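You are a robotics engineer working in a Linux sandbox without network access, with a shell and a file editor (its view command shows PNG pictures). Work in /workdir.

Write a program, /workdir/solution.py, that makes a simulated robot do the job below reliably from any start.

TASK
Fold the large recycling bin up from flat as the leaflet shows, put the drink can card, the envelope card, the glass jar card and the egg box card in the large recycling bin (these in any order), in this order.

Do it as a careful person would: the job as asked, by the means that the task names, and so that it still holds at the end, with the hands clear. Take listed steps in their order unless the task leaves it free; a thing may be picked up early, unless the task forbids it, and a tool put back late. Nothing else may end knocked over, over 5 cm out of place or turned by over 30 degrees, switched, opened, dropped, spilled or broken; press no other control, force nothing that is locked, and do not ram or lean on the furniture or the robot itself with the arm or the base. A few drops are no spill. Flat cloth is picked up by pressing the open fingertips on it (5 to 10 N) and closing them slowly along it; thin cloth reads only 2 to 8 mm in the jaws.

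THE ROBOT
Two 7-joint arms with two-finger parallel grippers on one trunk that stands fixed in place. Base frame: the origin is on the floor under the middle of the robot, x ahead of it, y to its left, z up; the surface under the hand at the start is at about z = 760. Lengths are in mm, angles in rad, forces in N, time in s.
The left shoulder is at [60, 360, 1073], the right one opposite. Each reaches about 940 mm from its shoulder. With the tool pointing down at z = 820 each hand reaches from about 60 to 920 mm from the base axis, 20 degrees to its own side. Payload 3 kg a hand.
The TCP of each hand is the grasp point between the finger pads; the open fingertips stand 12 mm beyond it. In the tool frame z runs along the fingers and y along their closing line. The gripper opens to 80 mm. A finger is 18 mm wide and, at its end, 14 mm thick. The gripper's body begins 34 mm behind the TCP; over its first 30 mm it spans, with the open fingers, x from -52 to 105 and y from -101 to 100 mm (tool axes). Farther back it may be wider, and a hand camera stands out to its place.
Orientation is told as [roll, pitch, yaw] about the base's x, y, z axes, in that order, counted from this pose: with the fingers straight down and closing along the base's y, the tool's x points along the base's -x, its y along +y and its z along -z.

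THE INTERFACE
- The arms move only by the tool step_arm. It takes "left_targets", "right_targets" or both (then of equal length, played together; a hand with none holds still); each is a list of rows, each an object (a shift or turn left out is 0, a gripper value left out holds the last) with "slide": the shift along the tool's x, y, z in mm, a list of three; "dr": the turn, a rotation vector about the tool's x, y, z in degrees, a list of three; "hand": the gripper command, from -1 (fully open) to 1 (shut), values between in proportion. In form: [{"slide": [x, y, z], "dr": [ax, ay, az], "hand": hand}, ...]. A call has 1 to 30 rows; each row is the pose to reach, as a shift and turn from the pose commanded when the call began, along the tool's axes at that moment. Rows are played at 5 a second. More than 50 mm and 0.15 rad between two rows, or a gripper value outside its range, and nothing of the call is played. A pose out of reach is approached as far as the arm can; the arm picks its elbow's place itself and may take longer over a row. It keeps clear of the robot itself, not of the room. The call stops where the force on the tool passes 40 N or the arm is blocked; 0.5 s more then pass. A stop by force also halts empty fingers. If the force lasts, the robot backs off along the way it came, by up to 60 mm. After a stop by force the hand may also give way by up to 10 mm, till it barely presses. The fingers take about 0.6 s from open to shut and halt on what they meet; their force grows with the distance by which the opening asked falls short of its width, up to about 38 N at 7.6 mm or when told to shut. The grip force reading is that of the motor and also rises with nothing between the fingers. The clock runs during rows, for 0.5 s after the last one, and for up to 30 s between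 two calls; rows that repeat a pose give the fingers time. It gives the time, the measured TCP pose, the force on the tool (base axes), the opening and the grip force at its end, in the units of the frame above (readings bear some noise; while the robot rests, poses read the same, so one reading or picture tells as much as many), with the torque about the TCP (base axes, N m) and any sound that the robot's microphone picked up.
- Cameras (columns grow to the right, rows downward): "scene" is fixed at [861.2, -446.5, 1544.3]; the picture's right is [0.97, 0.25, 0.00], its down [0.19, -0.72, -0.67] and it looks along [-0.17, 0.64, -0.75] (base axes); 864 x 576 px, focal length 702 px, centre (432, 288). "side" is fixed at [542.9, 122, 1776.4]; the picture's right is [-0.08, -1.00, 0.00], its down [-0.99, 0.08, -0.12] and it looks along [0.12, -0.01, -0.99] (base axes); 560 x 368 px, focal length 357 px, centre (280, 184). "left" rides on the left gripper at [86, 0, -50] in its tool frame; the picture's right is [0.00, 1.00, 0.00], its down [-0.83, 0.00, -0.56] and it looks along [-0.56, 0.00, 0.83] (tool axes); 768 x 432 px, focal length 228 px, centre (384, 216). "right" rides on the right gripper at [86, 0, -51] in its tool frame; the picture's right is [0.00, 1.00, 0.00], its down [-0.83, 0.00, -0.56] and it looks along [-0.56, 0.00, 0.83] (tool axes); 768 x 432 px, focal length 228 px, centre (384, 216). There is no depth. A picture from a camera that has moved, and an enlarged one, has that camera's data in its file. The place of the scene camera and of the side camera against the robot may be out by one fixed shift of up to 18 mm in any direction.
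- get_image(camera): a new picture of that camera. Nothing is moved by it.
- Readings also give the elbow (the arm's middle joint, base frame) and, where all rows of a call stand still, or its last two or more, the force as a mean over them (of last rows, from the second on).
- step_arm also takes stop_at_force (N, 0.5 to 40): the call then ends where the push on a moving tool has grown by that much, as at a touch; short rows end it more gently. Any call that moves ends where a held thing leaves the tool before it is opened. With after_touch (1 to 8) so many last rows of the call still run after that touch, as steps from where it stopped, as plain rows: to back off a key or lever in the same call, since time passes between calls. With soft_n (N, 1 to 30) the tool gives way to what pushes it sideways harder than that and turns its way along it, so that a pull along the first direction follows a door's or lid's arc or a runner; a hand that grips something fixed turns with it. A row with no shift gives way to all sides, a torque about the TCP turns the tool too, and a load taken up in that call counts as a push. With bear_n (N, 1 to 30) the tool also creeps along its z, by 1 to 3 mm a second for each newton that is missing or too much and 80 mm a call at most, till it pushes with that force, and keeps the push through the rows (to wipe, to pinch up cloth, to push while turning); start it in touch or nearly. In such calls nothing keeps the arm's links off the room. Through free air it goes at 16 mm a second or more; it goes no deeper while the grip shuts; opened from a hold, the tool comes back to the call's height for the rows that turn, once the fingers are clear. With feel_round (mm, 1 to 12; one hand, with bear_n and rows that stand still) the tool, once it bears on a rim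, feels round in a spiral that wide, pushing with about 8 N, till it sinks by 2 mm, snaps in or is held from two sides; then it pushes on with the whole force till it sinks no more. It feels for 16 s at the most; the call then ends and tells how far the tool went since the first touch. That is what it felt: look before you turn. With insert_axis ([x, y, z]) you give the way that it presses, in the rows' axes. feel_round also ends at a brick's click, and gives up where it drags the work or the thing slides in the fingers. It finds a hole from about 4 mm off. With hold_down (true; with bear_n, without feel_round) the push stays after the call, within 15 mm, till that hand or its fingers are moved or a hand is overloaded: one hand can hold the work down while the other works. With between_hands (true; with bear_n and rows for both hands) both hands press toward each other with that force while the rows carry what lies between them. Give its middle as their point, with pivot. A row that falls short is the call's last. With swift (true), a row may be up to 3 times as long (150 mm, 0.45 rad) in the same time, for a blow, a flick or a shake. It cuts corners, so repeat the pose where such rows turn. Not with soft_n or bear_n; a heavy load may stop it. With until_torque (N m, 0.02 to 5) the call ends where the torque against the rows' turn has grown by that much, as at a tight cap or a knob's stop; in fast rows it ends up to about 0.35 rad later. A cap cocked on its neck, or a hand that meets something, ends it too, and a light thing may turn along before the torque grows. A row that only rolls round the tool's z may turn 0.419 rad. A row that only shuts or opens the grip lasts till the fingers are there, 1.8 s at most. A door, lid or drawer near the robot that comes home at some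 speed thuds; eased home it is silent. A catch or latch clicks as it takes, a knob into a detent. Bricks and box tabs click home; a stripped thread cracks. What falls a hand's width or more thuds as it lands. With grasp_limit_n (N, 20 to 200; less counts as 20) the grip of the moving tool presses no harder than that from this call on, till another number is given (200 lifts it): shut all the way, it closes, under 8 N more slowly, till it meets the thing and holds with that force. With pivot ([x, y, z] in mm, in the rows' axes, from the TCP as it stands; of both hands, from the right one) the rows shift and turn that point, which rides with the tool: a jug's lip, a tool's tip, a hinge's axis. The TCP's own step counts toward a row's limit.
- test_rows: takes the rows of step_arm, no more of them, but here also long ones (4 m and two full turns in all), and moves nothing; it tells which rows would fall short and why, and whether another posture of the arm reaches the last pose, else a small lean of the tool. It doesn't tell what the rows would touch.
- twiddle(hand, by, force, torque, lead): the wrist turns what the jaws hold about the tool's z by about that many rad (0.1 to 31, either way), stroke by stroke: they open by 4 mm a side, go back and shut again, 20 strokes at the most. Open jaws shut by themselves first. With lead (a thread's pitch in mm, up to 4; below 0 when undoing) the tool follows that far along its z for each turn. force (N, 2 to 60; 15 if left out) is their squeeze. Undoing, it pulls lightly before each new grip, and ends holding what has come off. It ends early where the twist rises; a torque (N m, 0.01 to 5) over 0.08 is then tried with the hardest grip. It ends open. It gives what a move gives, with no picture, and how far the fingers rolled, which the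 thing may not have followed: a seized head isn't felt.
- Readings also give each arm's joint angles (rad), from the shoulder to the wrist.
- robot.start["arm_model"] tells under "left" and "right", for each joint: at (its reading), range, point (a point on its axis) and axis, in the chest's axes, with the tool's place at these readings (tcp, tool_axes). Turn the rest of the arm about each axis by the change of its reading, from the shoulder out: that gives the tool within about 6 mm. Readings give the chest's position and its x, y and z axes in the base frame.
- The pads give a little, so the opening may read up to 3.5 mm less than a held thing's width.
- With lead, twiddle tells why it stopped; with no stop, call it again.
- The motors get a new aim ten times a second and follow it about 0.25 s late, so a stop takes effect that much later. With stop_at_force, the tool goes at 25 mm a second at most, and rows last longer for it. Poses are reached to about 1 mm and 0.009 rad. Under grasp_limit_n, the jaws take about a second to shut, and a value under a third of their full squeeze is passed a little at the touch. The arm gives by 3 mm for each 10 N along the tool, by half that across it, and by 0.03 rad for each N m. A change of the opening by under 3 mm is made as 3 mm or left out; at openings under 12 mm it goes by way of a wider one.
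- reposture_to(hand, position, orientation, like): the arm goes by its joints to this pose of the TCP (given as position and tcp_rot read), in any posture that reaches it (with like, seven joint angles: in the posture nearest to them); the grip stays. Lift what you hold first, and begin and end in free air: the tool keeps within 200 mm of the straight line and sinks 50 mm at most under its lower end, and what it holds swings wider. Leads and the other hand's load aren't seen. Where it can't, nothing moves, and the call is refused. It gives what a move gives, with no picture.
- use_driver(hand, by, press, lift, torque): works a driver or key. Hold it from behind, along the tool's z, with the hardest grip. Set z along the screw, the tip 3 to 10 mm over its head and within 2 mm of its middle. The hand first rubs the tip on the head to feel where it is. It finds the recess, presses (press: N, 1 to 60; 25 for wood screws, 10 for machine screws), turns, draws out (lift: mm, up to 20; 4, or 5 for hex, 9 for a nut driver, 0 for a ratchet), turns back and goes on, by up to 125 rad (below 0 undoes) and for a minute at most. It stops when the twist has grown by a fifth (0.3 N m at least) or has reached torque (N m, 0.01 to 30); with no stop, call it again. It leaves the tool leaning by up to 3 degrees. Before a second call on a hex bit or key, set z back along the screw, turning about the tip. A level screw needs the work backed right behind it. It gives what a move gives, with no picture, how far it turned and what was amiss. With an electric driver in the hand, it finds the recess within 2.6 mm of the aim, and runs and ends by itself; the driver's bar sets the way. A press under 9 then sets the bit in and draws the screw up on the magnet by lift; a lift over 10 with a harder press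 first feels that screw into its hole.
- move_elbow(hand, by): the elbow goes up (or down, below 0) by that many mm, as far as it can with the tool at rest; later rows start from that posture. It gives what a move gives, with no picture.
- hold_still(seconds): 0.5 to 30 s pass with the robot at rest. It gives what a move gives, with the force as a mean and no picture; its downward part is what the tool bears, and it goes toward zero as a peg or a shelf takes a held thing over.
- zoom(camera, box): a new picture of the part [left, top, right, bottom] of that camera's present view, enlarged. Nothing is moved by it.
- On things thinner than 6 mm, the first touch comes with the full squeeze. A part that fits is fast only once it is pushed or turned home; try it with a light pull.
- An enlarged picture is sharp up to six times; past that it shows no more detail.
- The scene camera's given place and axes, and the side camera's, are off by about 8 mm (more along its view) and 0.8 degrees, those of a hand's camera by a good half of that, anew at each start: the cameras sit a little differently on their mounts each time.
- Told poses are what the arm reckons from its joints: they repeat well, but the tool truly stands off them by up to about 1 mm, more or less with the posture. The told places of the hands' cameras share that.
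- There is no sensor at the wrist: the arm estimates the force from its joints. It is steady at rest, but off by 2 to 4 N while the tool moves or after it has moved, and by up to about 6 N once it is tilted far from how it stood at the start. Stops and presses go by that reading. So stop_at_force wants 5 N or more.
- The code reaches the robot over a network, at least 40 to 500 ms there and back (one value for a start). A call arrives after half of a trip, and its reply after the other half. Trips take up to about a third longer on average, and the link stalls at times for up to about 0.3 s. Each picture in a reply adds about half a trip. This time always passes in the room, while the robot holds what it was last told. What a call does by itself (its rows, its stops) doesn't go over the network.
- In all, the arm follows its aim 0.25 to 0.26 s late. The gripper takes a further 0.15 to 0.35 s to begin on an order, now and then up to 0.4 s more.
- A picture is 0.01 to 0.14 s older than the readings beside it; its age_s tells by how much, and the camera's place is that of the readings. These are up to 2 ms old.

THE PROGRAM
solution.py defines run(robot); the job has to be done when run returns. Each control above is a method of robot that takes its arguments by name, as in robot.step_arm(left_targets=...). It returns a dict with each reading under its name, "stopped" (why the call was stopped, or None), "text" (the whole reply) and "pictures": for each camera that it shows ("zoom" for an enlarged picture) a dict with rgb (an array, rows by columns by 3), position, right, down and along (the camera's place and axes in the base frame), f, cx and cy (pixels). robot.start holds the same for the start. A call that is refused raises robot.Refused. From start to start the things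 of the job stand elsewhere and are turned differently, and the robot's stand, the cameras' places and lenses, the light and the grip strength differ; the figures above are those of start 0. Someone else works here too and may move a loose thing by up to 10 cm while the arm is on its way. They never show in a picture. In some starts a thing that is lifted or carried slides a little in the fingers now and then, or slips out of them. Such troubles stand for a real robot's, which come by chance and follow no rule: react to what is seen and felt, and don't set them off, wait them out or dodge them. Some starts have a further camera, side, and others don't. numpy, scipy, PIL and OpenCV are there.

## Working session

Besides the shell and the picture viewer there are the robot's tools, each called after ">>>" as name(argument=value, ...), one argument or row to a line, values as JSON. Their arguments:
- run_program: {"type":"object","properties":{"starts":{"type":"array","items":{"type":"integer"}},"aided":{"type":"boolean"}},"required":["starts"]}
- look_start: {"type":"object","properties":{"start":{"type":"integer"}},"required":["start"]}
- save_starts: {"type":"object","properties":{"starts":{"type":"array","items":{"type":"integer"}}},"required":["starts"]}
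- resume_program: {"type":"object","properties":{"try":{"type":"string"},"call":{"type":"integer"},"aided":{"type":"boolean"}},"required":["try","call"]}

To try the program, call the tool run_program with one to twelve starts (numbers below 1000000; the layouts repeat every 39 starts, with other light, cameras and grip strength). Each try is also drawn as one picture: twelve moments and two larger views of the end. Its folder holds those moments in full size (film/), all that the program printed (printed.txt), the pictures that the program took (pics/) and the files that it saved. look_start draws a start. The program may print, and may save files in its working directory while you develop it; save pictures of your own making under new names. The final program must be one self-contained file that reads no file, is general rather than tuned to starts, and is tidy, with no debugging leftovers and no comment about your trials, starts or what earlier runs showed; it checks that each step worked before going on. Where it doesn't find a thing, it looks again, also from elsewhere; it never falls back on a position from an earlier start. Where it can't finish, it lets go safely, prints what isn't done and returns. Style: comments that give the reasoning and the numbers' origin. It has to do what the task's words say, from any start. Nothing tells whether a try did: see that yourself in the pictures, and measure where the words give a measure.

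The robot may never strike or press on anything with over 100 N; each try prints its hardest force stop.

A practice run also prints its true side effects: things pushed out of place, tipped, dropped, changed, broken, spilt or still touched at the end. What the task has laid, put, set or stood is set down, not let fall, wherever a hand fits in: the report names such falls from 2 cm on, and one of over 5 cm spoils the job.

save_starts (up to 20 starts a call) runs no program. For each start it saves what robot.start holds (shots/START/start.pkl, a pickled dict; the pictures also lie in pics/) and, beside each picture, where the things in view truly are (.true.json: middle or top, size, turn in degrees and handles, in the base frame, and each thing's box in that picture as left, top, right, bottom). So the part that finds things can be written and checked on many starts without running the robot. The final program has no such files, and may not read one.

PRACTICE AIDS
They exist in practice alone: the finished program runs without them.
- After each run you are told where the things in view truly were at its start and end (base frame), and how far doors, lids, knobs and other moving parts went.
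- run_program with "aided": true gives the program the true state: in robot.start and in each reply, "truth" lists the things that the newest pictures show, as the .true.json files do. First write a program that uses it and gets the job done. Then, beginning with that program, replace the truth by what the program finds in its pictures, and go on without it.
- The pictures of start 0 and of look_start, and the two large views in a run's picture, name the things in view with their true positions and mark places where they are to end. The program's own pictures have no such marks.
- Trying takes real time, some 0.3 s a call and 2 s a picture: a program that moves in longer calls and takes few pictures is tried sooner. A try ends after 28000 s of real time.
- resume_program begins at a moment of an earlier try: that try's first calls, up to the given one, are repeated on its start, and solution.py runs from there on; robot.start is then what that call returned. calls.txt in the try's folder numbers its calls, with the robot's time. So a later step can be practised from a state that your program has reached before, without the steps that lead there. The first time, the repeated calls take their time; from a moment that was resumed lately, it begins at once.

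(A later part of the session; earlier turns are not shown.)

```bash
cd /workdir; cat solution.py | sed -n 1,480p
```

```text
"""Fold the large recycling bin up from its flat blank, then put the four named cards in it.

As on the leaflet, the long walls go up first. At each end their ears are then turned in, and the
end flap is rolled over the ears till its tab clicks into the floor. Everything is found with the
hands' cameras, by fitting the outline of a model, and every step is checked by eye, grip or ear.

Lengths are in mm, angles in degrees, forces in N. The bin's frame has u along the floor (the
end at +u is the one being folded), v across it (+v faces the robot) and z up from the table.
Sizes of things were measured in rectified pictures, those of the robot are from its description.
"""
import functools
import math

import cv2
import numpy as np
from scipy.optimize import least_squares
from scipy.spatial.transform import Rotation

TABLE = 760.0
UP = np.array([0.0, 0.0, 1.0])
AHEAD = np.array([1.0, 0.0, 0.0])
LEFT = np.array([0.0, 1.0, 0.0])

# The gripper.
TIP = 12.0                      # the fingertips stand this far beyond the TCP
FINGER = 14.0                   # a finger's thickness at its end
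OPEN = 80.0

# The blank: its thickness, and the distances of its creases and edges from its middle.
SHEET = 2.0
WALL_HINGE, WALL_EDGE = 51.0, 107.4                             # long walls, along v
EAR_HINGE = 73.4                                                # their ears, along u
END_HINGE, TOP_HINGE, INNER_HINGE, END_EDGE = 75.8, 132.7, 137.5, 192.8   # end flaps, along u


class Trouble(Exception):
    """A step has failed for good."""


class Halted(Trouble):
    """A move has ended early: by a force, at the arm's reach, or as its load slipped out."""


def attempts(count, failure):
    """Loop so many times; a loop that isn't left by then has failed."""
    yield from range(count)
    raise Trouble(failure)


# ---------------------------------------------------------------------------------- geometry

def cos(angle):
    return math.cos(math.radians(angle))


def sin(angle):
    return math.sin(math.radians(angle))


def ramp(x, start, end):
    """0 up to start, 1 from end on, linear in between."""
    return min(1.0, max(0.0, (x - start) / (end - start)))


def steps(start, end, most):
    """Even steps of at most `most` that leave start and arrive at end."""
    return np.linspace(start, end, max(1, math.ceil(abs(end - start) / most)) + 1)[1:]


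def wrap(angle, period=360.0):
    return (angle + period / 2) % period - period / 2


def turned(axis, angle):
    """The matrix of a turn about an axis."""
    axis = np.asarray(axis, float)
    return Rotation.from_rotvec(axis / np.linalg.norm(axis) * math.radians(angle)).as_matrix()


def pointing_down(camera_side, lean_toward=None, lean=0.0):
    """Tool axes: fingers down, the camera on the given side, the hand's top leaning if asked."""
    axes = np.column_stack([camera_side, np.cross(-UP, camera_side), -UP])
    return turned(np.cross(UP, lean_toward), lean) @ axes if lean else axes


class Frame:
    """A place on the table with its axes u and v."""

    def __init__(self, x, y, yaw):
        self.origin = np.array([x, y, TABLE])
        self.axes = turned(UP, yaw)
        self.u, self.v = self.axes[:, 0], self.axes[:, 1]

    def at(self, u, v, z=0.0):
        return self.origin + self.axes @ np.array([u, v, z], float)

    def grid(self, us, vs, zs):
        """All points with these coordinates; one of the three is a single number."""
        points = np.stack(np.meshgrid(us, vs, zs, indexing="ij"), -1)
        return self.origin + np.squeeze(points) @ self.axes.T

    def local(self, point):
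        return (point - self.origin) @ self.axes


# ------------------------------------------------------------------------------------ vision
# Colours are told by ratios, which shade and exposure leave alone. Red/green and blue/green are
# about 0.55 and 0.68 on the bin, 0.66 and 1.38 on the table, 1.25 and 0.68 on the wooden holder;
# the cameras' colour casts move them by up to 0.1.

AGREES = 0.55       # a model in the right place matches 0.7 of its outline or more
CORNERS = np.array([(1, 1), (-1, 1), (-1, -1), (1, -1)])


def is_green(rgb):
    red, green, blue = np.moveaxis(rgb, -1, 0)
    return (red < 0.8 * green) & (blue < 0.92 * green) & (green > 12)


def is_blue(rgb):
    red, green, blue = np.moveaxis(rgb, -1, 0)
    return (red < 0.88 * green) & (blue > 1.15 * green) & (blue > 40)


def is_wood(rgb):
    red, green, blue = np.moveaxis(rgb, -1, 0)
    return (red > 0.98 * green) & (red < 1.6 * green) & (blue < 0.9 * red) & (red > 20)


class View:
    """A picture with its camera. `mount` is that camera's own error: a shift, then a turn."""

    def __init__(self, picture, mount):
        self.rgb = cv2.GaussianBlur(np.asarray(picture["rgb"], np.float32), (0, 0), 0.6)
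        self.position = np.array(picture["position"], float)
        self.axes = np.array([picture["right"], picture["down"], picture["along"]], float)
        self.focal = picture["f"]
        self.centre = np.array([picture["cx"], picture["cy"]]) - 0.5
        self.mount = mount

    def project(self, points):
        local = (points - self.position) @ self.axes.T - self.mount[:3]
        local = local @ Rotation.from_rotvec(self.mount[3:], degrees=True).as_matrix()
        return self.centre + self.focal * local[..., :2] / np.maximum(local[..., 2:], 10.0)

    def cast(self, points):
        """Where the camera's rays through these points meet the table."""
        rays = points - self.position
        return self.position + rays * (TABLE - self.position[2]) / rays[..., 2:]

    def sample(self, pixels, image=None):
        """The picture (or an image of its size) at a 2-d array of pixels; zero outside it."""
        pixels = pixels.astype(np.float32)
        image = self.rgb if image is None else image
        return cv2.remap(image, pixels[..., 0], pixels[..., 1], cv2.INTER_LINEAR)

    def colours(self, points):
        """The picture at a 2-d array of points in the room."""
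        return self.sample(self.project(points))


def table_grid(xs, ys, height=0.0):
    """Points over the table, with x down the rows and y along them."""
    return np.stack(np.broadcast_arrays(xs[:, None], ys[None, :], TABLE + height), -1)


class Thing:
    """A thing of convex plates and one colour, followed by its outline in the pictures.

    `state` holds its place (x, y, yaw) and the angles of its hinges, if it has any.
    """
    name = thickness = colour = half_size = None

    def __init__(self):
        self.state = {"x": 0.0, "y": 0.0, "yaw": 0.0}

    @property
    def place(self):
        return np.array([self.state[key] for key in ("x", "y", "yaw")])

    @property
    def frame(self):
        return Frame(*self.place)

    def distance(self, points):
        """How near to its footprint the nearest of these points is; below zero inside it."""
        return (np.abs(self.frame.local(points)[:, :2]) - self.half_size).max(1).min()

    def loose_hinges(self):
        """The hinges that give a little at every touch, and so are measured every time."""
        return []

    def plates(self):
        """For each plate, its corners on the lower and on the upper face, as (2, corners, 3)."""
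        raise NotImplementedError

    def slab(self, outline):
        return np.array([[(u, v, z) for u, v in outline] for z in (0.0, self.thickness)])

    def silhouette(self, view):
        mask = np.zeros(view.rgb.shape[:2], np.float32)
        for plate in self.plates():
            corners = np.round(view.project(plate.reshape(-1, 3)) * 16).astype(np.int32)
            cv2.fillConvexPoly(mask, cv2.convexHull(corners), 1.0, shift=4)
        return mask

    def outline(self, view):
        """Points, 3 mm apart, of the plates' edges that lie on the silhouette in this view.

        Gives their weights over all plates' corners (so that they move with the state) and their
        outward normals in the picture.
        """
        plates = self.plates()
        total = sum(plate.size // 3 for plate in plates)
        weights, normals, first = [], [], 0
        for plate in plates:
            count, pixels = plate.shape[1], view.project(plate)
            for i in range(count):
                j = (i + 1) % count
                along = (pixels[:, j] - pixels[:, i]).sum(0)
                normal = np.array([along[1], -along[0]]) / (np.linalg.norm(along) + 1e-9)
                if normal @ (pixels[:, [i, j]].mean((0, 1)) - pixels.mean((0, 1))) < 0:
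                    normal = -normal
                face = first + count * np.argmax(pixels[:, [i, j]].sum(1) @ normal)
                length = np.linalg.norm(plate[0, j] - plate[0, i])
                for share in np.arange(2.5, length - 2.0, 3.0) / length:
                    weights.append(np.zeros(total))
                    weights[-1][[face + i, face + j]] = 1 - share, share
                    normals.append(normal)
            first += 2 * count
        weights, normals = np.array(weights), np.array(normals)
        pixels = view.project(weights @ self.corners())
        beyond = pixels[:, None] + normals[:, None] * np.array([2.0, 4.0])[:, None]
        keep = view.sample(beyond, self.silhouette(view)).max(1) < 0.5
        keep &= ((pixels > 4) & (pixels < np.array(view.rgb.shape[1::-1]) - 5)).all(1)
        return weights[keep], normals[keep]

    def corners(self):
        return np.vstack([plate.reshape(-1, 3) for plate in self.plates()])

    def edge_offsets(self, view, pixels, normals, reach):
        """How far along each normal the thing's colour ends (pixels); nan where it doesn't."""
        offsets = np.arange(-reach - 2.5, reach + 2.6, 0.5)
        strips = view.sample(pixels[:, None] + normals[:, None] * offsets[:, None])
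        own = self.colour(strips)
        tint = strips[own].sum(0) + 1
        tint /= np.linalg.norm(tint)
        change = strips[:, 6:-2] - strips[:, 2:-6]      # mere shading of its own colour counts for little
        contrast = np.linalg.norm(change - 0.75 * (change @ tint)[..., None] * tint, axis=-1)
        score = contrast * (own[:, :-8] & ~own[:, 8:]) / (1 + (offsets[4:-4] / reach) ** 2)
        best = np.clip(score.argmax(1), 1, score.shape[1] - 2)
        before, peak, after = (contrast[np.arange(len(best)), best + k] for k in (-1, 0, 1))
        vertex = np.clip((after - before) / np.maximum(2 * (2 * peak - before - after), 1e-3), -1, 1)
        return np.where(score.max(1) > 4, offsets[4:-4][best] + 0.5 * vertex, np.nan)

    def agreement(self, view):
        """The share of the outline that the picture bears out."""
        weights, normals = self.outline(view)
        if len(weights) < 6:
            return 0.0
        pixels = view.project(weights @ self.corners())
        return float(np.mean(np.abs(self.edge_offsets(view, pixels, normals, 3)) < 1.6))

    def fit(self, views, hinges=(), mounts=(), reaches=(12, 6, 3, 2)):
        """Move the thing, the named hinges and the given mounts till the outlines agree.

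        Edges are sought within ever smaller reaches (pixels). Gives the worst view's agreement.
        """
        keys = ["x", "y", "yaw", *hinges]
        start = np.concatenate([[self.state[key] for key in keys], *mounts])
        # Weak pulls keep what the pictures don't show in place; mounts are off by 4 mm and 0.5 deg.
        rest = np.concatenate([start[:len(keys)], np.zeros(6 * len(mounts))])
        spread = np.array([10.0] * len(keys) + ([4.0] * 3 + [0.5] * 3) * len(mounts))

        def take(values):
            self.state.update(zip(keys, map(float, values)))
            for i, mount in enumerate(mounts):
                mount[:] = values[len(keys) + 6 * i:][:6]

        def misfit(values):
            take(values)
            corners = self.corners()
            misses = [((view.project(weights @ corners) - found) * normals).sum(1)
                      for view, weights, normals, found in edges]
            # Far misses are other things' edges, so they count for little more than near ones.
            capped = [reach / 4 * np.arctan(4 * miss / reach) for miss in misses]
            return np.concatenate([(values - rest) / spread] + capped)

        for reach in reaches:
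            edges = []
            for view in views:
                weights, normals = self.outline(view)
                if len(weights):
                    pixels = view.project(weights @ self.corners())
                    offsets = self.edge_offsets(view, pixels, normals, reach)
                    found, ok = pixels + normals * offsets[:, None], ~np.isnan(offsets)
                    edges.append((view, weights[ok], normals[ok], found[ok]))
            start = least_squares(misfit, start, x_scale=spread, max_nfev=12).x
            take(start)
        return min(self.agreement(view) for view in views)

    def search(self, view, xs, ys, yaws):
        """Put the thing where its colour best fills its shape and ends at the rim (score 0 to 1).

        The picture and the shape are both cast on the table along the camera's rays.
        """
        cell, half = xs[1] - xs[0], 70
        shown = self.colour(view.colours(table_grid(xs, ys))).astype(np.float32)
        best, middle = -1.0, self.frame.origin
        for yaw in yaws:
            self.state["yaw"] = yaw
            inside = np.zeros((2 * half + 1,) * 2, np.uint8)
            for plate in self.plates():
                cells = (view.cast(plate.reshape(-1, 3)) - middle)[:, 1::-1] / cell + half
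                cv2.fillConvexPoly(inside, cv2.convexHull(np.round(cells).astype(np.int32)), 1)
            rim = cv2.dilate(inside, np.ones((9, 9), np.uint8)) - inside
            kernel = (inside / inside.sum() - rim / rim.sum()).astype(np.float32)
            score = cv2.filter2D(shown, -1, kernel, borderType=cv2.BORDER_CONSTANT)
            row, column = np.unravel_index(score.argmax(), score.shape)
            if score[row, column] > best:
                best = float(score[row, column])
                place = dict(x=float(xs[row]), y=float(ys[column]), yaw=float(yaw))
        self.state.update(place)
        return best

    def scan(self, view, hinge, angles):
        """Set a hinge to the angle at which the thing covers most of its colour and least else."""
        gain = 2 * self.colour(view.rgb).astype(np.float32) - 1

        def score(angle):
            self.state[hinge] = angle
            return float((self.silhouette(view) * gain).sum())

        self.state[hinge] = float(max(angles, key=score))


def sign_name(*signs):
    return "".join("+" if sign > 0 else "-" for sign in signs)


class Bin(Thing):
    """The blank. Hinges are named by their signs along u and v: 'wall+', 'ear+-', 'inner-'."""
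    name, thickness, colour = "bin", SHEET, staticmethod(is_green)
    half_size = (END_HINGE + 1, WALL_HINGE + 1)
    WALL = [(EAR_HINGE, WALL_HINGE), (EAR_HINGE, WALL_EDGE),
            (-EAR_HINGE, WALL_EDGE), (-EAR_HINGE, WALL_HINGE)]
    EAR = [(EAR_HINGE, 52.5), (117.0, 52.5), (120.0, 56.0),
           (120.0, 89.7), (95.5, 104.5), (EAR_HINGE, 105.5)]
    END = {"outer": (END_HINGE, 51.5, TOP_HINGE, 51.5),     # from u, half width, to u, half width
           "top": (TOP_HINGE, 48.4, INNER_HINGE, 48.4),
           "inner": (INNER_HINGE, 48.4, END_EDGE, 45.3)}

    def __init__(self):
        super().__init__()
        for s in "+-":
            self.state.update({part + s: 0.0 for part in ("wall", "ear+", "ear-", *self.END)})

    def swap_ends(self):
        """Describe the same bin with its frame turned half round."""
        self.state = {key.translate(str.maketrans("+-", "-+")): value for key, value in self.state.items()}
        self.state["yaw"] += 180

    def loose_hinges(self):
        if min(self.state["outer+"], self.state["outer-"]) > 80:        # finished, it is rigid
            return []
        return [name for name, angle in self.state.items()
                if (name[:-1] == "wall" and angle > 45) or (name[:-1] == "outer" and 5 < angle < 60)]

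    def plates(self):
        def fold(points, name, axis, through):
            through = np.array([*through, SHEET / 2])
            return (points - through) @ turned(axis, self.state[name]).T + through

        plates = [self.slab(CORNERS * (END_HINGE, WALL_HINGE))]
        for s in (1, -1):
            wall = "wall" + sign_name(s), (s, 0, 0), (0, s * WALL_HINGE)
            plates.append(fold(self.slab(self.WALL) * (1, s, 1), *wall))
            for e in (1, -1):
                ear = "ear" + sign_name(e, s), (0, -e, 0), (e * EAR_HINGE, 0)
                plates.append(fold(fold(self.slab(self.EAR) * (e, s, 1), *ear), *wall))
            chain = []
            for part, (u0, half0, u1, half1) in self.END.items():
                chain.insert(0, (part + sign_name(s), (0, -s, 0), (s * u0, 0)))
                points = self.slab([(u0, half0), (u1, half1), (u1, -half1), (u0, -half0)]) * (s, 1, 1)
                for hinge in chain:
                    points = fold(points, *hinge)
                plates.append(points)
        frame = self.frame
        return [frame.origin + points @ frame.axes.T for points in plates]


class Holder(Thing):
    """The wooden block in which the cards stand."""
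    name, thickness, colour = "card holder", 18.0, staticmethod(is_wood)
    half_size = (95.0, 50.0)

    def plates(self):
        frame = self.frame
        return [frame.origin + self.slab(CORNERS * self.half_size) @ frame.axes.T]


# ------------------------------------------------------------------------------------- hands

REACH = 710.0       # from shoulder to wrist; at 719 the arm is straight and its elbow may flip


class Hand:
    """One arm, moved by poses in the base frame: (position, tool axes, opening or None)."""

    def __init__(self, robot, name, readings):
        self.robot, self.name = robot, name
        self.readings = readings        # the newest of all readings, shared by both hands
        self.outward = LEFT if name == "left" else -LEFT
        self.shoulder = 60 * AHEAD + 360 * self.outward + 1073 * UP
        self.mount = np.zeros(6)
        self.clicked = False

    @property
    def position(self):
        return np.array(self.readings[self.name + "_position"], float)

    @property
    def axes(self):
        turn = Rotation.from_euler("xyz", self.readings[self.name + "_tcp_rot"])
        return turn.as_matrix() @ pointing_down(-AHEAD)

    @property
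    def width(self):
        return self.readings[self.name + "_width"]

    @property
    def holds(self):
        """Whether the fingers squeeze a card; by its faces it reads 2.2, by its edges 29."""
        return self.width > 1.5 and self.readings[self.name + "_gripper_force"] > 8

    @property
    def load(self):
        """With how much force the hand presses down."""
        return self.readings[self.name + "_force"][2]

    def note(self, reply):
        self.readings.update(reply)
        self.clicked |= "click" in str(reply.get("heard", ""))
        return reply

    def view(self):
        return View(self.robot.get_image(camera=self.name)["pictures"][self.name], self.mount)

    def close_up(self, view, points):
        """An enlarged view of these points; `view` is the hand's present one."""
        pixels, size = view.project(points), np.array(view.rgb.shape[1::-1])
        low, high = pixels.min(0), pixels.max(0)
        half = size * max((high - low) / size) / 2
        box = np.clip([(low + high) / 2 - half, (low + high) / 2 + half], 0, size).round().astype(int)
        reply = self.robot.zoom(camera=self.name, box=box.ravel().tolist())
        return View(reply["pictures"]["zoom"], self.mount)

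    def wait(self, seconds):
        self.note(self.robot.hold_still(seconds=seconds))

    def excess(self, position, axes, opening=None):
        """By how much a pose is out of reach. The wrist is 207 behind the TCP, 88 off its axis."""
        arm = position - 207 * axes[:, 2] - self.shoulder
        along = arm @ axes[:, 2]
        return math.hypot(math.sqrt(arm @ arm - along ** 2) - 88, along) - REACH

    def row(self, position, axes, opening):
        """A pose as a row of step_arm, drawn in toward the shoulder if it is out of reach."""
        inward = (self.shoulder - position) * (1, 1, 0)
        position = position + inward / np.linalg.norm(inward) * max(0.0, self.excess(position, axes))
        turn = Rotation.from_matrix(self.axes.T @ axes).as_rotvec(degrees=True)
        row = {"slide": ((position - self.position) @ self.axes).tolist(), "dr": turn.tolist()}
        if opening is not None:
            row["hand"] = float(np.clip(1 - 2 * opening / OPEN, -1, 1))
        return row

    def play(self, poses, holding=False, **options):
        """Go through poses, five a second; raise Halted if the hand doesn't get through."""
        poses = list(poses)
        while poses:
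```

View /workdir/runs/082_start500019/film.png

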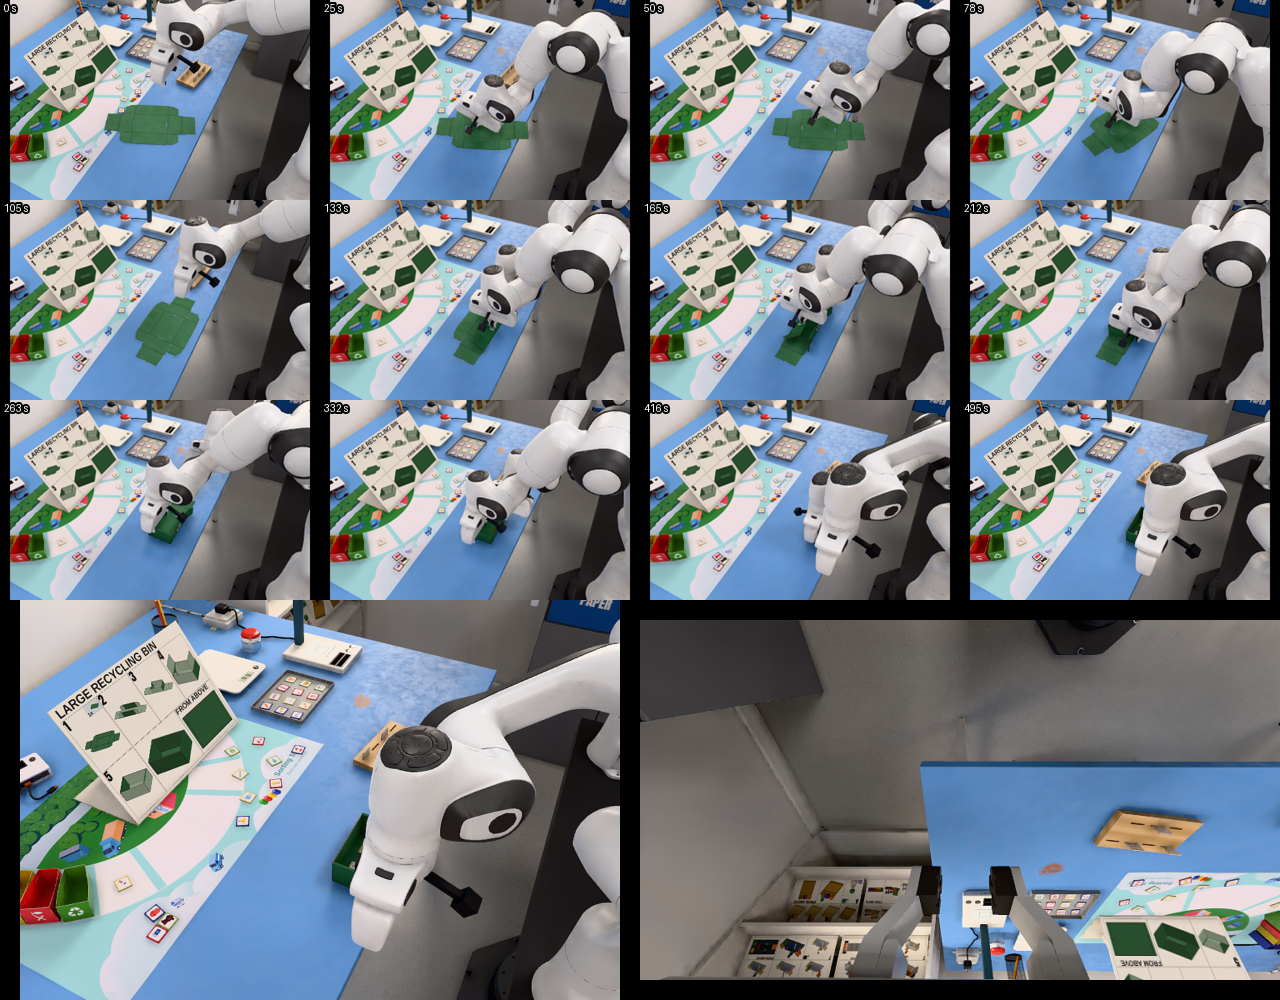

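```bash
cd /workdir; cat solution.py | sed -n 480,960p
```

```text
        while poses:
            poses[:1] = self.line(poses[:1], mm=48, degrees=8.5)     # the most that a row may do
            rows = [self.row(*pose) for pose in poses[:30]]
            stop = self.note(self.robot.step_arm(**{self.name + "_targets": rows}, **options))["stopped"]
            if stop and "held thing left" in stop and not holding:
                # Card that folds away under the fingers sets this off as well, so go on.
                poses = poses[max(1, int(stop.split()[3]) - 1):]
            elif stop:
                raise Halted(f"the {self.name} hand was {stop}")
            elif "bear_n" not in options and np.linalg.norm(self.position - poses[len(rows) - 1][0]) > 10:
                raise Halted(f"the {self.name} hand fell short")
            else:
                poses = poses[30:]

    def lean_and_yaw(self, axes):
        """The tool's lean (a level rotation vector) and its yaw, unwrapped to the wrist's range."""
        axis = np.cross(-UP, axes[:, 2])
        lean = axis * math.atan2(np.linalg.norm(axis), -axes[2, 2]) / (np.linalg.norm(axis) + 1e-12)
        x, y, _ = -Rotation.from_rotvec(-lean).apply(axes[:, 0])
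        middle = -62 * self.outward[1]      # the yaw at the middle of the last joint's range
        return np.append(np.degrees(lean), middle + wrap(math.degrees(math.atan2(y, x)) - middle))

    def turn_from(self, axes):
        """How far the hand has turned about the vertical from these axes."""
        return self.lean_and_yaw(self.axes)[3] - self.lean_and_yaw(axes)[3]

    def line(self, poses, mm=40.0, degrees=7.5):
        """Poses along straight lines from where the hand is through the given ones."""
        position, angles, path = self.position, self.lean_and_yaw(self.axes), []
        for goal, axes, opening in poses:
            shift, turn = goal - position, self.lean_and_yaw(axes) - angles
            rows = max(1, np.linalg.norm(shift) / mm, np.linalg.norm(turn) / degrees)
            for share in steps(0, 1, 1 / rows):
                *lean, yaw = angles + turn * share
                now = Rotation.from_rotvec(lean, degrees=True).as_matrix() @ turned(UP, yaw)
                path.append((position + shift * share, now @ pointing_down(-AHEAD), opening))
            position, angles = goal, angles + turn
        return path

    def go(self, *poses, mm=40.0, **options):
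        self.play(self.line(poses, mm), **options)

    def approach(self, *poses, **options):
        """Go as far as the hand can; tell whether it arrived."""
        try:
            self.go(*poses, **options)
        except Halted:
            return False
        return True

    def shifted(self, shift, opening=None):
        return self.position + shift, self.axes, opening

    def pinch(self, position, axes):
        """Shut the fingers at this pose and tell how wide they stay."""
        self.play([(position, axes, 0)] * 4)
        return self.width

    def touch_down(self, depth):
        """Sink slowly till the fingertips meet something; tell whether they did."""
        return not self.approach(self.shifted(-UP * depth), mm=1.5, stop_at_force=6)

    def let_go(self):
        """Open, and draw back along the fingers till they are clear of the bin."""
        self.approach(*[self.shifted(0, max(self.width, 36))] * 3)
        self.approach(self.shifted(-90 * self.axes[:, 2]))


def backs_off(step):
    """If the hand is halted in this step it lets go, and the step gives None."""
    @functools.wraps(step)
    def guarded(hand, *arguments, **options):
        try:
            return step(hand, *arguments, **options)
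        except Halted:
            hand.let_go()
            return None
    return guarded


def by_edge(point, axes, side, opening=0.0):
    """The pose that puts the fingertips' outer edge on the given side at this point."""
    across = math.copysign(opening / 2 + FINGER, axes[:, 1] @ side)
    return point - axes @ (0, across, TIP), axes, opening


# ----------------------------------------------------------------------------------- finding

SEARCH_X, SEARCH_Y = np.arange(250.0, 1050.0, 4.0), np.arange(-650.0, 750.0, 4.0)


def park(hand):
    """Out of the other arm's way, high over the room between the robot and the table."""
    hand.approach(hand.shifted(UP * max(0.0, TABLE + 140 - hand.position[2])),
                  (370 * AHEAD + 520 * hand.outward + 1040 * UP, pointing_down(-AHEAD), None))


def find(thing, hand):
    """Find a flat thing from high above, from further places if need be."""
    for ahead, aside in ((480, 300), (480, 170), (630, 300), (630, 170), (480, 450)):
        hand.approach((ahead * AHEAD + aside * hand.outward + 1040 * UP, pointing_down(-AHEAD), 0))
        view = hand.view()
        thing.state.update(x=ahead + 150.0, y=(aside - 120) * hand.outward[1])
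        if thing.search(view, SEARCH_X, SEARCH_Y, range(0, 180, 4)) > AGREES:
            thing.fit([view])
            return
    raise Trouble(f"I can't see the {thing.name}")


def calibrate(thing, hand):
    """View a thing from three sides: that tells its place and how the camera sits on the hand.

    The hand also steps aside between them, or a twisted camera would look like a twisted thing.
    """
    for _ in attempts(3, f"my views of the {thing.name} don't agree"):
        views = []
        for yaw, aside in ((0, -50), (-80, 50), (-160, -50)):
            side = turned(UP, yaw * hand.outward[1]) @ -AHEAD
            position = thing.frame.at(0, 0, 210) + 30 * (side - AHEAD) + aside * hand.outward
            hand.approach((position, pointing_down(side), 0))
            views.append(hand.view())
        thing.fit(views[:1], mounts=[hand.mount], reaches=(16, 8, 4))
        if thing.fit(views, mounts=[hand.mount], reaches=(16, 8, 4, 2)) > AGREES:
            return views
        hand.mount[:] = 0       # the thing may have been moved between the views
        find(thing, hand)


def bare_strip(views, y):
    """The x of the table's near edge and of the game board's: the steps to and from its blue."""
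    xs, ys = np.arange(200.0, 1050.0), np.arange(y - 300, y + 300, 4.0)     # the strip is over 250 deep
    colours = [view.colours(table_grid(xs, ys)) for view in views]
    bare = np.mean([is_blue(rgb) | is_green(rgb) for rgb in colours], axis=(0, 2))
    step = np.correlate(bare, np.repeat([-1.0, 1.0], 12), "valid") / 12
    edge = step[:550].argmax()
    if step[edge] < 0.25:
        raise Trouble("I can't see the table's edge")
    return xs[edge + 12], xs[edge + 12 + 250 + step[edge + 250:].argmin()]


def locate(thing, hand, pose, scans=None):
    """Measure a thing from pose(frame), with the hinges in scans ({name: angles to try}).

    If it isn't where it should be, it is searched for and measured again over its new place;
    if it doesn't show at all, the hand looks from higher up.
    """
    def match(view):
        thing.fit([view], reaches=(24, 12, 6))
        for hinge, angles in (scans or {}).items():
            thing.scan(view, hinge, angles)
        return thing.fit([view], sorted({*thing.loose_hinges(), *(scans or {})})) > AGREES

    height = 0
    for _ in attempts(5, f"I have lost sight of the {thing.name}"):
        position, axes, opening = pose(thing.frame)
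        hand.approach((position + UP * height, axes, opening))
        view, before, (x, y, yaw) = hand.view(), dict(thing.state), thing.place
        if not match(view):
            thing.state.update(before)
            near = np.arange(-400.0, 400.0, 4.0)
            thing.search(view, x + near, y + near, yaw + np.arange(-90, 91, 5))
            if not match(view):
                thing.state.update(before)
                height += 40
                continue
        if np.linalg.norm(thing.place - (x, y, yaw)) < 20:
            return view
        height = 0


# ---------------------------------------------------------------------- laying the blank out

def track_blank(job):
    """See where the left hand's last stroke has taken the blank."""
    hand, blank = job.left, job.bin
    x, y = (hand.position[:2] + blank.place[:2]) / 2
    hand.approach((np.array([x - 20, y, TABLE + 200]), pointing_down(LEFT), 0))
    view = hand.view()
    if blank.search(view, SEARCH_X, SEARCH_Y, range(0, 180, 4)) < 0.6 or blank.fit([view]) < 0.5:
        find(blank, hand)


@backs_off
def slide_fingertip(hand, points, pace=8):
    """Set the shut fingers' tip down at the first point and slide it lightly through the others."""
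    axes = pointing_down(LEFT, -AHEAD, 15)      # leaning, it reaches further and has one known low edge
    poses = [by_edge(point, axes, -AHEAD) for point in points]
    start = poses[0][0]
    hand.go((start + UP * 70, axes, 0), (start + UP * 9, axes, 0))
    if hand.touch_down(14):
        level = UP * (hand.position[2] - start[2])
        path = hand.line([(position + level, axes, 0) for position, _, _ in poses[1:]], pace)
        hand.play([hand.shifted(0)] * 3 + path, bear_n=5, insert_axis=(-UP @ axes).tolist())
    hand.go(hand.shifted(UP * 60, 0))


def clearance(thing, holder, shift):
    """How near a thing comes to the holder on this shift."""
    corners = [plate[0] for plate in thing.plates()]
    rim = np.vstack([c + (np.roll(c, 1, 0) - c) * share for c in corners for share in np.arange(0, 1, 0.1)])
    return min(holder.distance(rim + shift * share) for share in np.linspace(0, 1, 12))


def drag(job, routes, gain, pace=8):
    """Drag the blank on the first route that clears the holder; tell by what share it followed."""
    blank, middle = job.bin, job.bin.frame.origin
    room = min(clearance(blank, job.holder, 0 * UP), 15) - 2
    shift = next((route for route in routes if clearance(blank, job.holder, route) > room), routes[-1])
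    shift = shift * min(1.0, 150 / np.linalg.norm(shift))
    start = middle - gain * shift / 6       # the fingertip slips forward on the floor panel
    start[0] = min(start[0], job.board - 90)
    slide_fingertip(job.left, [start, start + gain * shift], pace)
    track_blank(job)
    return (blank.frame.origin - middle) @ shift / (shift @ shift)


def pull_off_board(job):
    """Draw the blank off the game board briskly, like a tablecloth, so that cards under it stay.

    It is drawn 80 clear of the board, as long as its middle stays 50 from the table's edge.
    """
    for _ in range(4):
        overlap = job.bin.corners()[:, 0].max() - job.board
        way = min(overlap + 80, job.bin.state["x"] - job.edge - 50)
        if way < 35:
            return
        drag(job, [-way * AHEAD, way * (LEFT / 2 - AHEAD), 60 * LEFT], 1.1, pace=38)


def loose_cards(view, xs, ys, least):
    """A frame for each card on the bare table that shows `least` mm2 within these bounds."""
    points = table_grid(xs, ys, 3)
    rgb = view.colours(points) + 1
    # Against the table, white has 1.5 times its red and 0.7 of its blue; wood has 0.5 of its blue.
    red, green, blue = np.moveaxis(rgb / np.median(rgb[is_blue(rgb)], 0), -1, 0)
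    white = ((red > 1.3 * green) & (blue > 0.6 * green)).astype(np.uint8)
    white = cv2.morphologyEx(white, cv2.MORPH_OPEN, np.ones((2, 2), np.uint8))
    white = cv2.morphologyEx(white, cv2.MORPH_CLOSE, np.ones((9, 9), np.uint8))     # over the print
    count, labels = cv2.connectedComponents(white)

    def boxed(patch, yaw):      # how much of the bounds a box round the patch takes in
        own, every = (part[..., :2] @ turned(UP, yaw)[:2, :2] for part in (patch, points))
        return np.sum(((every >= own.min(0)) & (every <= own.max(0))).all(-1))

    cards = []
    for patch in (points[labels == label] for label in range(1, count)):
        if len(patch) > least and np.ptp(patch, axis=0).max() < 50:
            yaw = min(range(-90, 0, 3), key=functools.partial(boxed, patch))
            corner = (patch @ turned(UP, yaw)).min(0)
            x, y, _ = turned(UP, yaw) @ (corner + 13.5)     # the white of a card is 24 to 30 wide
            cards.append(Frame(x, y, wrap(yaw, 90)))
    return cards


def take_by_edges(hand, card, axes):
    """Pinch a lying card gently by two edges, a millimetre over the table; tell whether it came."""
    position = card.at(0, 0, TIP)
    hand.approach((position + UP * 80, axes, 44), (position + UP * 40, axes, 44))
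    if hand.approach((position + UP * 6, axes, 44), mm=5, stop_at_force=8) and hand.touch_down(9):
        hand.approach(*[hand.shifted(UP, 0)] * 8, grasp_limit_n=20)
    hand.approach(hand.shifted(UP * 10))
    return hand.holds


def put_strays_back(job):
    """Put back cards that have come along with the blank.

    They follow it by 70 at the most, so taking them 32 back leaves each within 40 of its place.
    """
    hand, y = job.left, job.bin.state["y"]
    hand.approach((np.array([job.board - 40, y, TABLE + 150]), pointing_down(-AHEAD), 0))
    xs, ys = job.board + np.arange(-90, -4), y + np.arange(-180, 180)
    for card in loose_cards(hand.view(), xs, ys, 80):
        axes = pointing_down(-card.u)
        if hand.excess(card.at(0, 0, TIP) + 32 * AHEAD, axes) < 0:
            if take_by_edges(hand, card, axes):
                hand.approach(hand.shifted(32 * AHEAD))
                hand.touch_down(13)
            hand.approach(*[hand.shifted(UP, 40)] * 3, hand.shifted(UP * 70, 40), grasp_limit_n=200)


def swing_points(frame, turn):
    """Where to push on the far flap's side for this turn, which way, and the point it turns about."""
    side = math.copysign(1, frame.v @ AHEAD)
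    end = -math.copysign(1, turn) * side
    reach = 47.5 + 9 * abs(frame.v @ LEFT)      # the flap's half width and the finger's
    return frame.at(150 * end, side * reach), -side * frame.v, frame.at(-78 * end, 0)


def swing(job, turn):
    """Turn the blank by pushing the side of its far flap toward the robot."""
    touch, way, pivot = swing_points(job.bin.frame, turn)
    arc = [pivot + turned(UP, angle) @ (touch - pivot) for angle in steps(0, turn, 1.8)]
    slide_fingertip(job.left, [touch - 8 * way, touch] + arc)
    track_blank(job)


def work_place(job):
    """The nearest place (x, y, yaw) for folding, and whether the bin stands near enough to it.

    At 82 from the table's edge the near wall overhangs it, and both arms reach best. Where that
    would cramp the left arm, the bin goes to 140, with room for a finger on the table beside it.
    To the right, the hand that holds the flap down (245 from the middle) has to clear the holder.
    """
    ahead = job.edge + (82 if job.edge > 430 else 140)
    least = max(job.holder.corners()[:, 1].max() + 245, 170)
    most = max(least + 24, 250)
    x, y, yaw = job.bin.place
    return (np.array([ahead, np.clip(y, least + 12, most - 12), 90]),
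            abs(x - ahead) < 14 and least < y < most and abs(yaw - 90) < 7)


def lay_out(job):
    """Bring the flat blank lengthwise in front of the robot, by drags and swings."""
    blank = job.bin
    if blank.corners()[:, 0].max() > job.board - 30:
        pull_off_board(job)
        put_strays_back(job)
    gain = 1.1      # stroke per shift: the fingertip grips the blank little better than the table does
    for _ in attempts(16, "the blank won't go where I can fold it"):
        blank.state["yaw"] %= 180
        frame, (goal, ready) = blank.frame, work_place(job)
        if ready:
            return
        turn, shift = 90 - blank.state["yaw"], Frame(*goal).origin - frame.origin
        if abs(turn) >= 7:
            # Start the swing where it will end at the work place, with the finger 45 off the board
            # and within reach (x up to 850), and with the flaps (235 with a margin) off the holder.
            touch, _, pivot = swing_points(frame, turn)
            shift = shift - (turned(UP, turn) - np.eye(3)) @ (frame.origin - pivot)
            spare = min(job.board - 45 - touch[0], 850 - touch[0])
            shift[0] = min(shift[0], spare - 12)
            shift[1] = max(shift[1], job.holder.corners()[:, 1].max() + 235 - frame.origin[1])
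            ready = spare > 0 and -25 < shift[0] < 40 and -90 < shift[1] < 15
        if ready:
            swing(job, float(np.clip(turn, -50, 50)))
        else:
            followed = drag(job, [shift, LEFT * max(shift[1], 30)], gain)
            gain = float(np.clip(gain / max(followed, 0.1), 1.0, 1.6))


# ----------------------------------------------------------------------------------- folding
# The creases spring back by some 70 degrees, so every panel is bent well past its place. The right
# hand keeps the bin from sliding, the left one folds and, between its steps, measures the bin.

END_WALL = 73.4     # the middle of a finished end wall, along u
SPLAY = -13.0       # an ear's angle once its wall is up: the table bends it outward on the way


def over_end(frame):
    return frame.at(110, 0, 150), pointing_down(frame.u), OPEN


def stand_back(job):
    """Take the left hand out of the right one's way."""
    job.left.approach((job.bin.frame.at(230, 0, 150), pointing_down(job.bin.frame.u), OPEN))


def measure(job, scans=None):
    """Measure the bin with the left hand's camera, from over the end that is being folded."""
    return locate(job.bin, job.left, over_end, scans)


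@backs_off
def pinch_wall(hand, position, axes, opening, least):
    """Come down astride a wall and pinch it; tell whether the fingers stay `least` apart."""
    if np.linalg.norm(hand.position - position) > 12:
        hand.go(hand.shifted(UP * max(0.0, TABLE + 105 - hand.position[2]), opening),
                (position + UP * (TABLE + 105 - position[2]), axes, opening))
    hand.go((position, axes, opening), mm=15)
    return hand.pinch(position, axes) > least


@backs_off
def slide_bin(hand, box, goal, grip, tipped=None):
    """Slide the bin to a place (x, y, yaw) by a grip, holding it in the pose `tipped` on the way."""
    start, frame = box.place, box.frame

    def at(share, pose):
        now = Frame(*(start + (goal - start) * share))
        return now.at(*frame.local(pose[0])), now.axes @ frame.axes.T @ pose[1], 0

    rows = max(1, np.linalg.norm((goal - start)[:2]) / 20, abs(goal[2] - start[2]) / 7.5)
    way = [at(share, tipped or grip) for share in (0, 0, *steps(0, 1, 1 / rows))]
    try:
        hand.play(way + [at(1, grip)] * 2, holding=True)
    finally:        # the bin has come as far as the hand has
        turn = hand.turn_from(grip[1])
        x, y, _ = hand.position + turned(UP, turn) @ (frame.origin - grip[0])
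        box.state.update(x=x, y=y, yaw=start[2] + turn)


@backs_off
def hold_flap_down(hand, frame):
    """Press the idle end flap on the table with two wide-set fingertips, so it can't turn."""
    for lean in range(3, 16):       # as upright as the reach allows, for the camera to clear the cards
        axes = pointing_down(-frame.u, -frame.u, lean)
        position = frame.at(-152, 0, SHEET) - TIP * axes[:, 2]
        if hand.excess(position, axes) < -2:
            break
    hand.go((position + UP * 110, axes, 76), (position + UP * 7, axes, 76))
    hand.touch_down(12)
    hand.play([(hand.position, axes, 76)] * 6,      # 25 N leaves a margin to the arm's stop at 40
              bear_n=25, hold_down=True, insert_axis=(-UP @ axes).tolist())


@backs_off
def raise_wall(hand, frame, side):
    """Push on a long wall's edge, carry it up by friction, and hold it bent over till it sets."""
    outward, hinge = frame.v * side, frame.at(-5, WALL_HINGE * side, SHEET / 2)
    axes = pointing_down(frame.u, -outward, 2)

    def finger(out, up):
        return by_edge(hinge + outward * out + UP * up, axes, -outward)

    def at(angle):      # the wall is 56 long: 53 presses on its edge, 44 to 48 lie on its face
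        if angle <= 90:
            return finger((53 - ramp(angle, 0, 45)) * cos(angle),
                          low + 52 * sin(angle) - 8 * ramp(angle, 50, 80))
        radius = 44 + 4 * ramp(angle, 90, 140)
        return finger(radius * cos(angle) + sin(angle), radius * sin(angle) - cos(angle))

    hand.go(finger(64, 90), finger(64, 3))
    hand.touch_down(9)      # beyond the table's edge it touches nothing and ends below the wall
    low = hand.position[2] - finger(64, 0)[0][2] + 0.2
    angles = (0, 2, 4, 7, 10, 14, 18, *steps(18, 160, 8))       # slowly at first, so the edge doesn't slip
    hand.play(hand.line([at(0)], mm=3) + [at(angle) for angle in angles])
    hand.wait(8)
    hand.play([at(angle) for angle in steps(160, 80, 15)] + [finger(25, 45), finger(25, 90)])


@backs_off
def crease_ear(hand, frame, side):
    """Bend an ear to and fro between nearly shut fingers, which puts no load on its wall."""
    outward, hinge = frame.v * side, frame.at(EAR_HINGE, 53 * side, 22 + TIP)

    def at(angle, opening, shift=0):
        return (hinge + 35 * (frame.u * cos(angle) - outward * sin(angle)) + shift,
                turned(UP, -side * angle) @ pointing_down(-side * frame.u), opening)

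    hand.go(at(0, 40, UP * 60 + outward * 5), at(0, 40, outward * 5))
    hand.play([at(0, 5)] * 3)
    hand.approach(*[at(angle, 5) for angle in steps(0, 135, 8.4)])
    # Even if it was halted the hand goes back on its arc: opened there, it would push the wall out.
    back = steps(abs(hand.turn_from(at(0, 5)[1])), 80, 8.4)
    hand.play([at(angle, 5) for angle in back] + [at(80, 25, UP * up) for up in (0, 0, 30, 60)])


def wall_grip(box):
    """A grip on the near wall that leans away from the working end and clears the other."""
    frame = box.frame
    u = -50 if box.state["outer-"] > 45 else -60
    return frame.at(u, WALL_HINGE + SHEET / 2, 45), pointing_down(-frame.u, -frame.u, 25)


def grip_near_wall(job):
    """Take the measured bin by its near wall, bring it to the work place and measure it there."""
    hand = job.right
    for _ in attempts(3, "I can't get hold of the bin's wall"):
        position, axes = wall_grip(job.bin)
        if pinch_wall(hand, position, axes, 40, 0.7):       # one layer reads 1.5
            goal, near = work_place(job)
            if not near:
                slide_bin(hand, job.bin, goal, (position, axes))
            measure(job)
            if np.linalg.norm(hand.position - wall_grip(job.bin)[0]) < 8:
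                return
        hand.let_go()
        measure(job)


@backs_off
def fold_ear(hand, frame, side):
    """Sweep an ear inward with one finger and pinch it flat on its wall; tell whether it was there."""
    axes, opening = pointing_down(frame.u), 32

    def at(angle, up=0):    # the inner finger's corner runs along the ear's outer face, 15 over the floor
        radius = 38 if angle <= 90 else 24 + 8 * ramp(angle, 90, 140)
        u = EAR_HINGE + radius * cos(angle) + sin(angle) + 9
        v = WALL_HINGE - radius * sin(angle) + cos(angle) + FINGER * (angle <= 90) + opening / 2
        return frame.at(u, side * v, 15 + TIP + up), axes, opening
```

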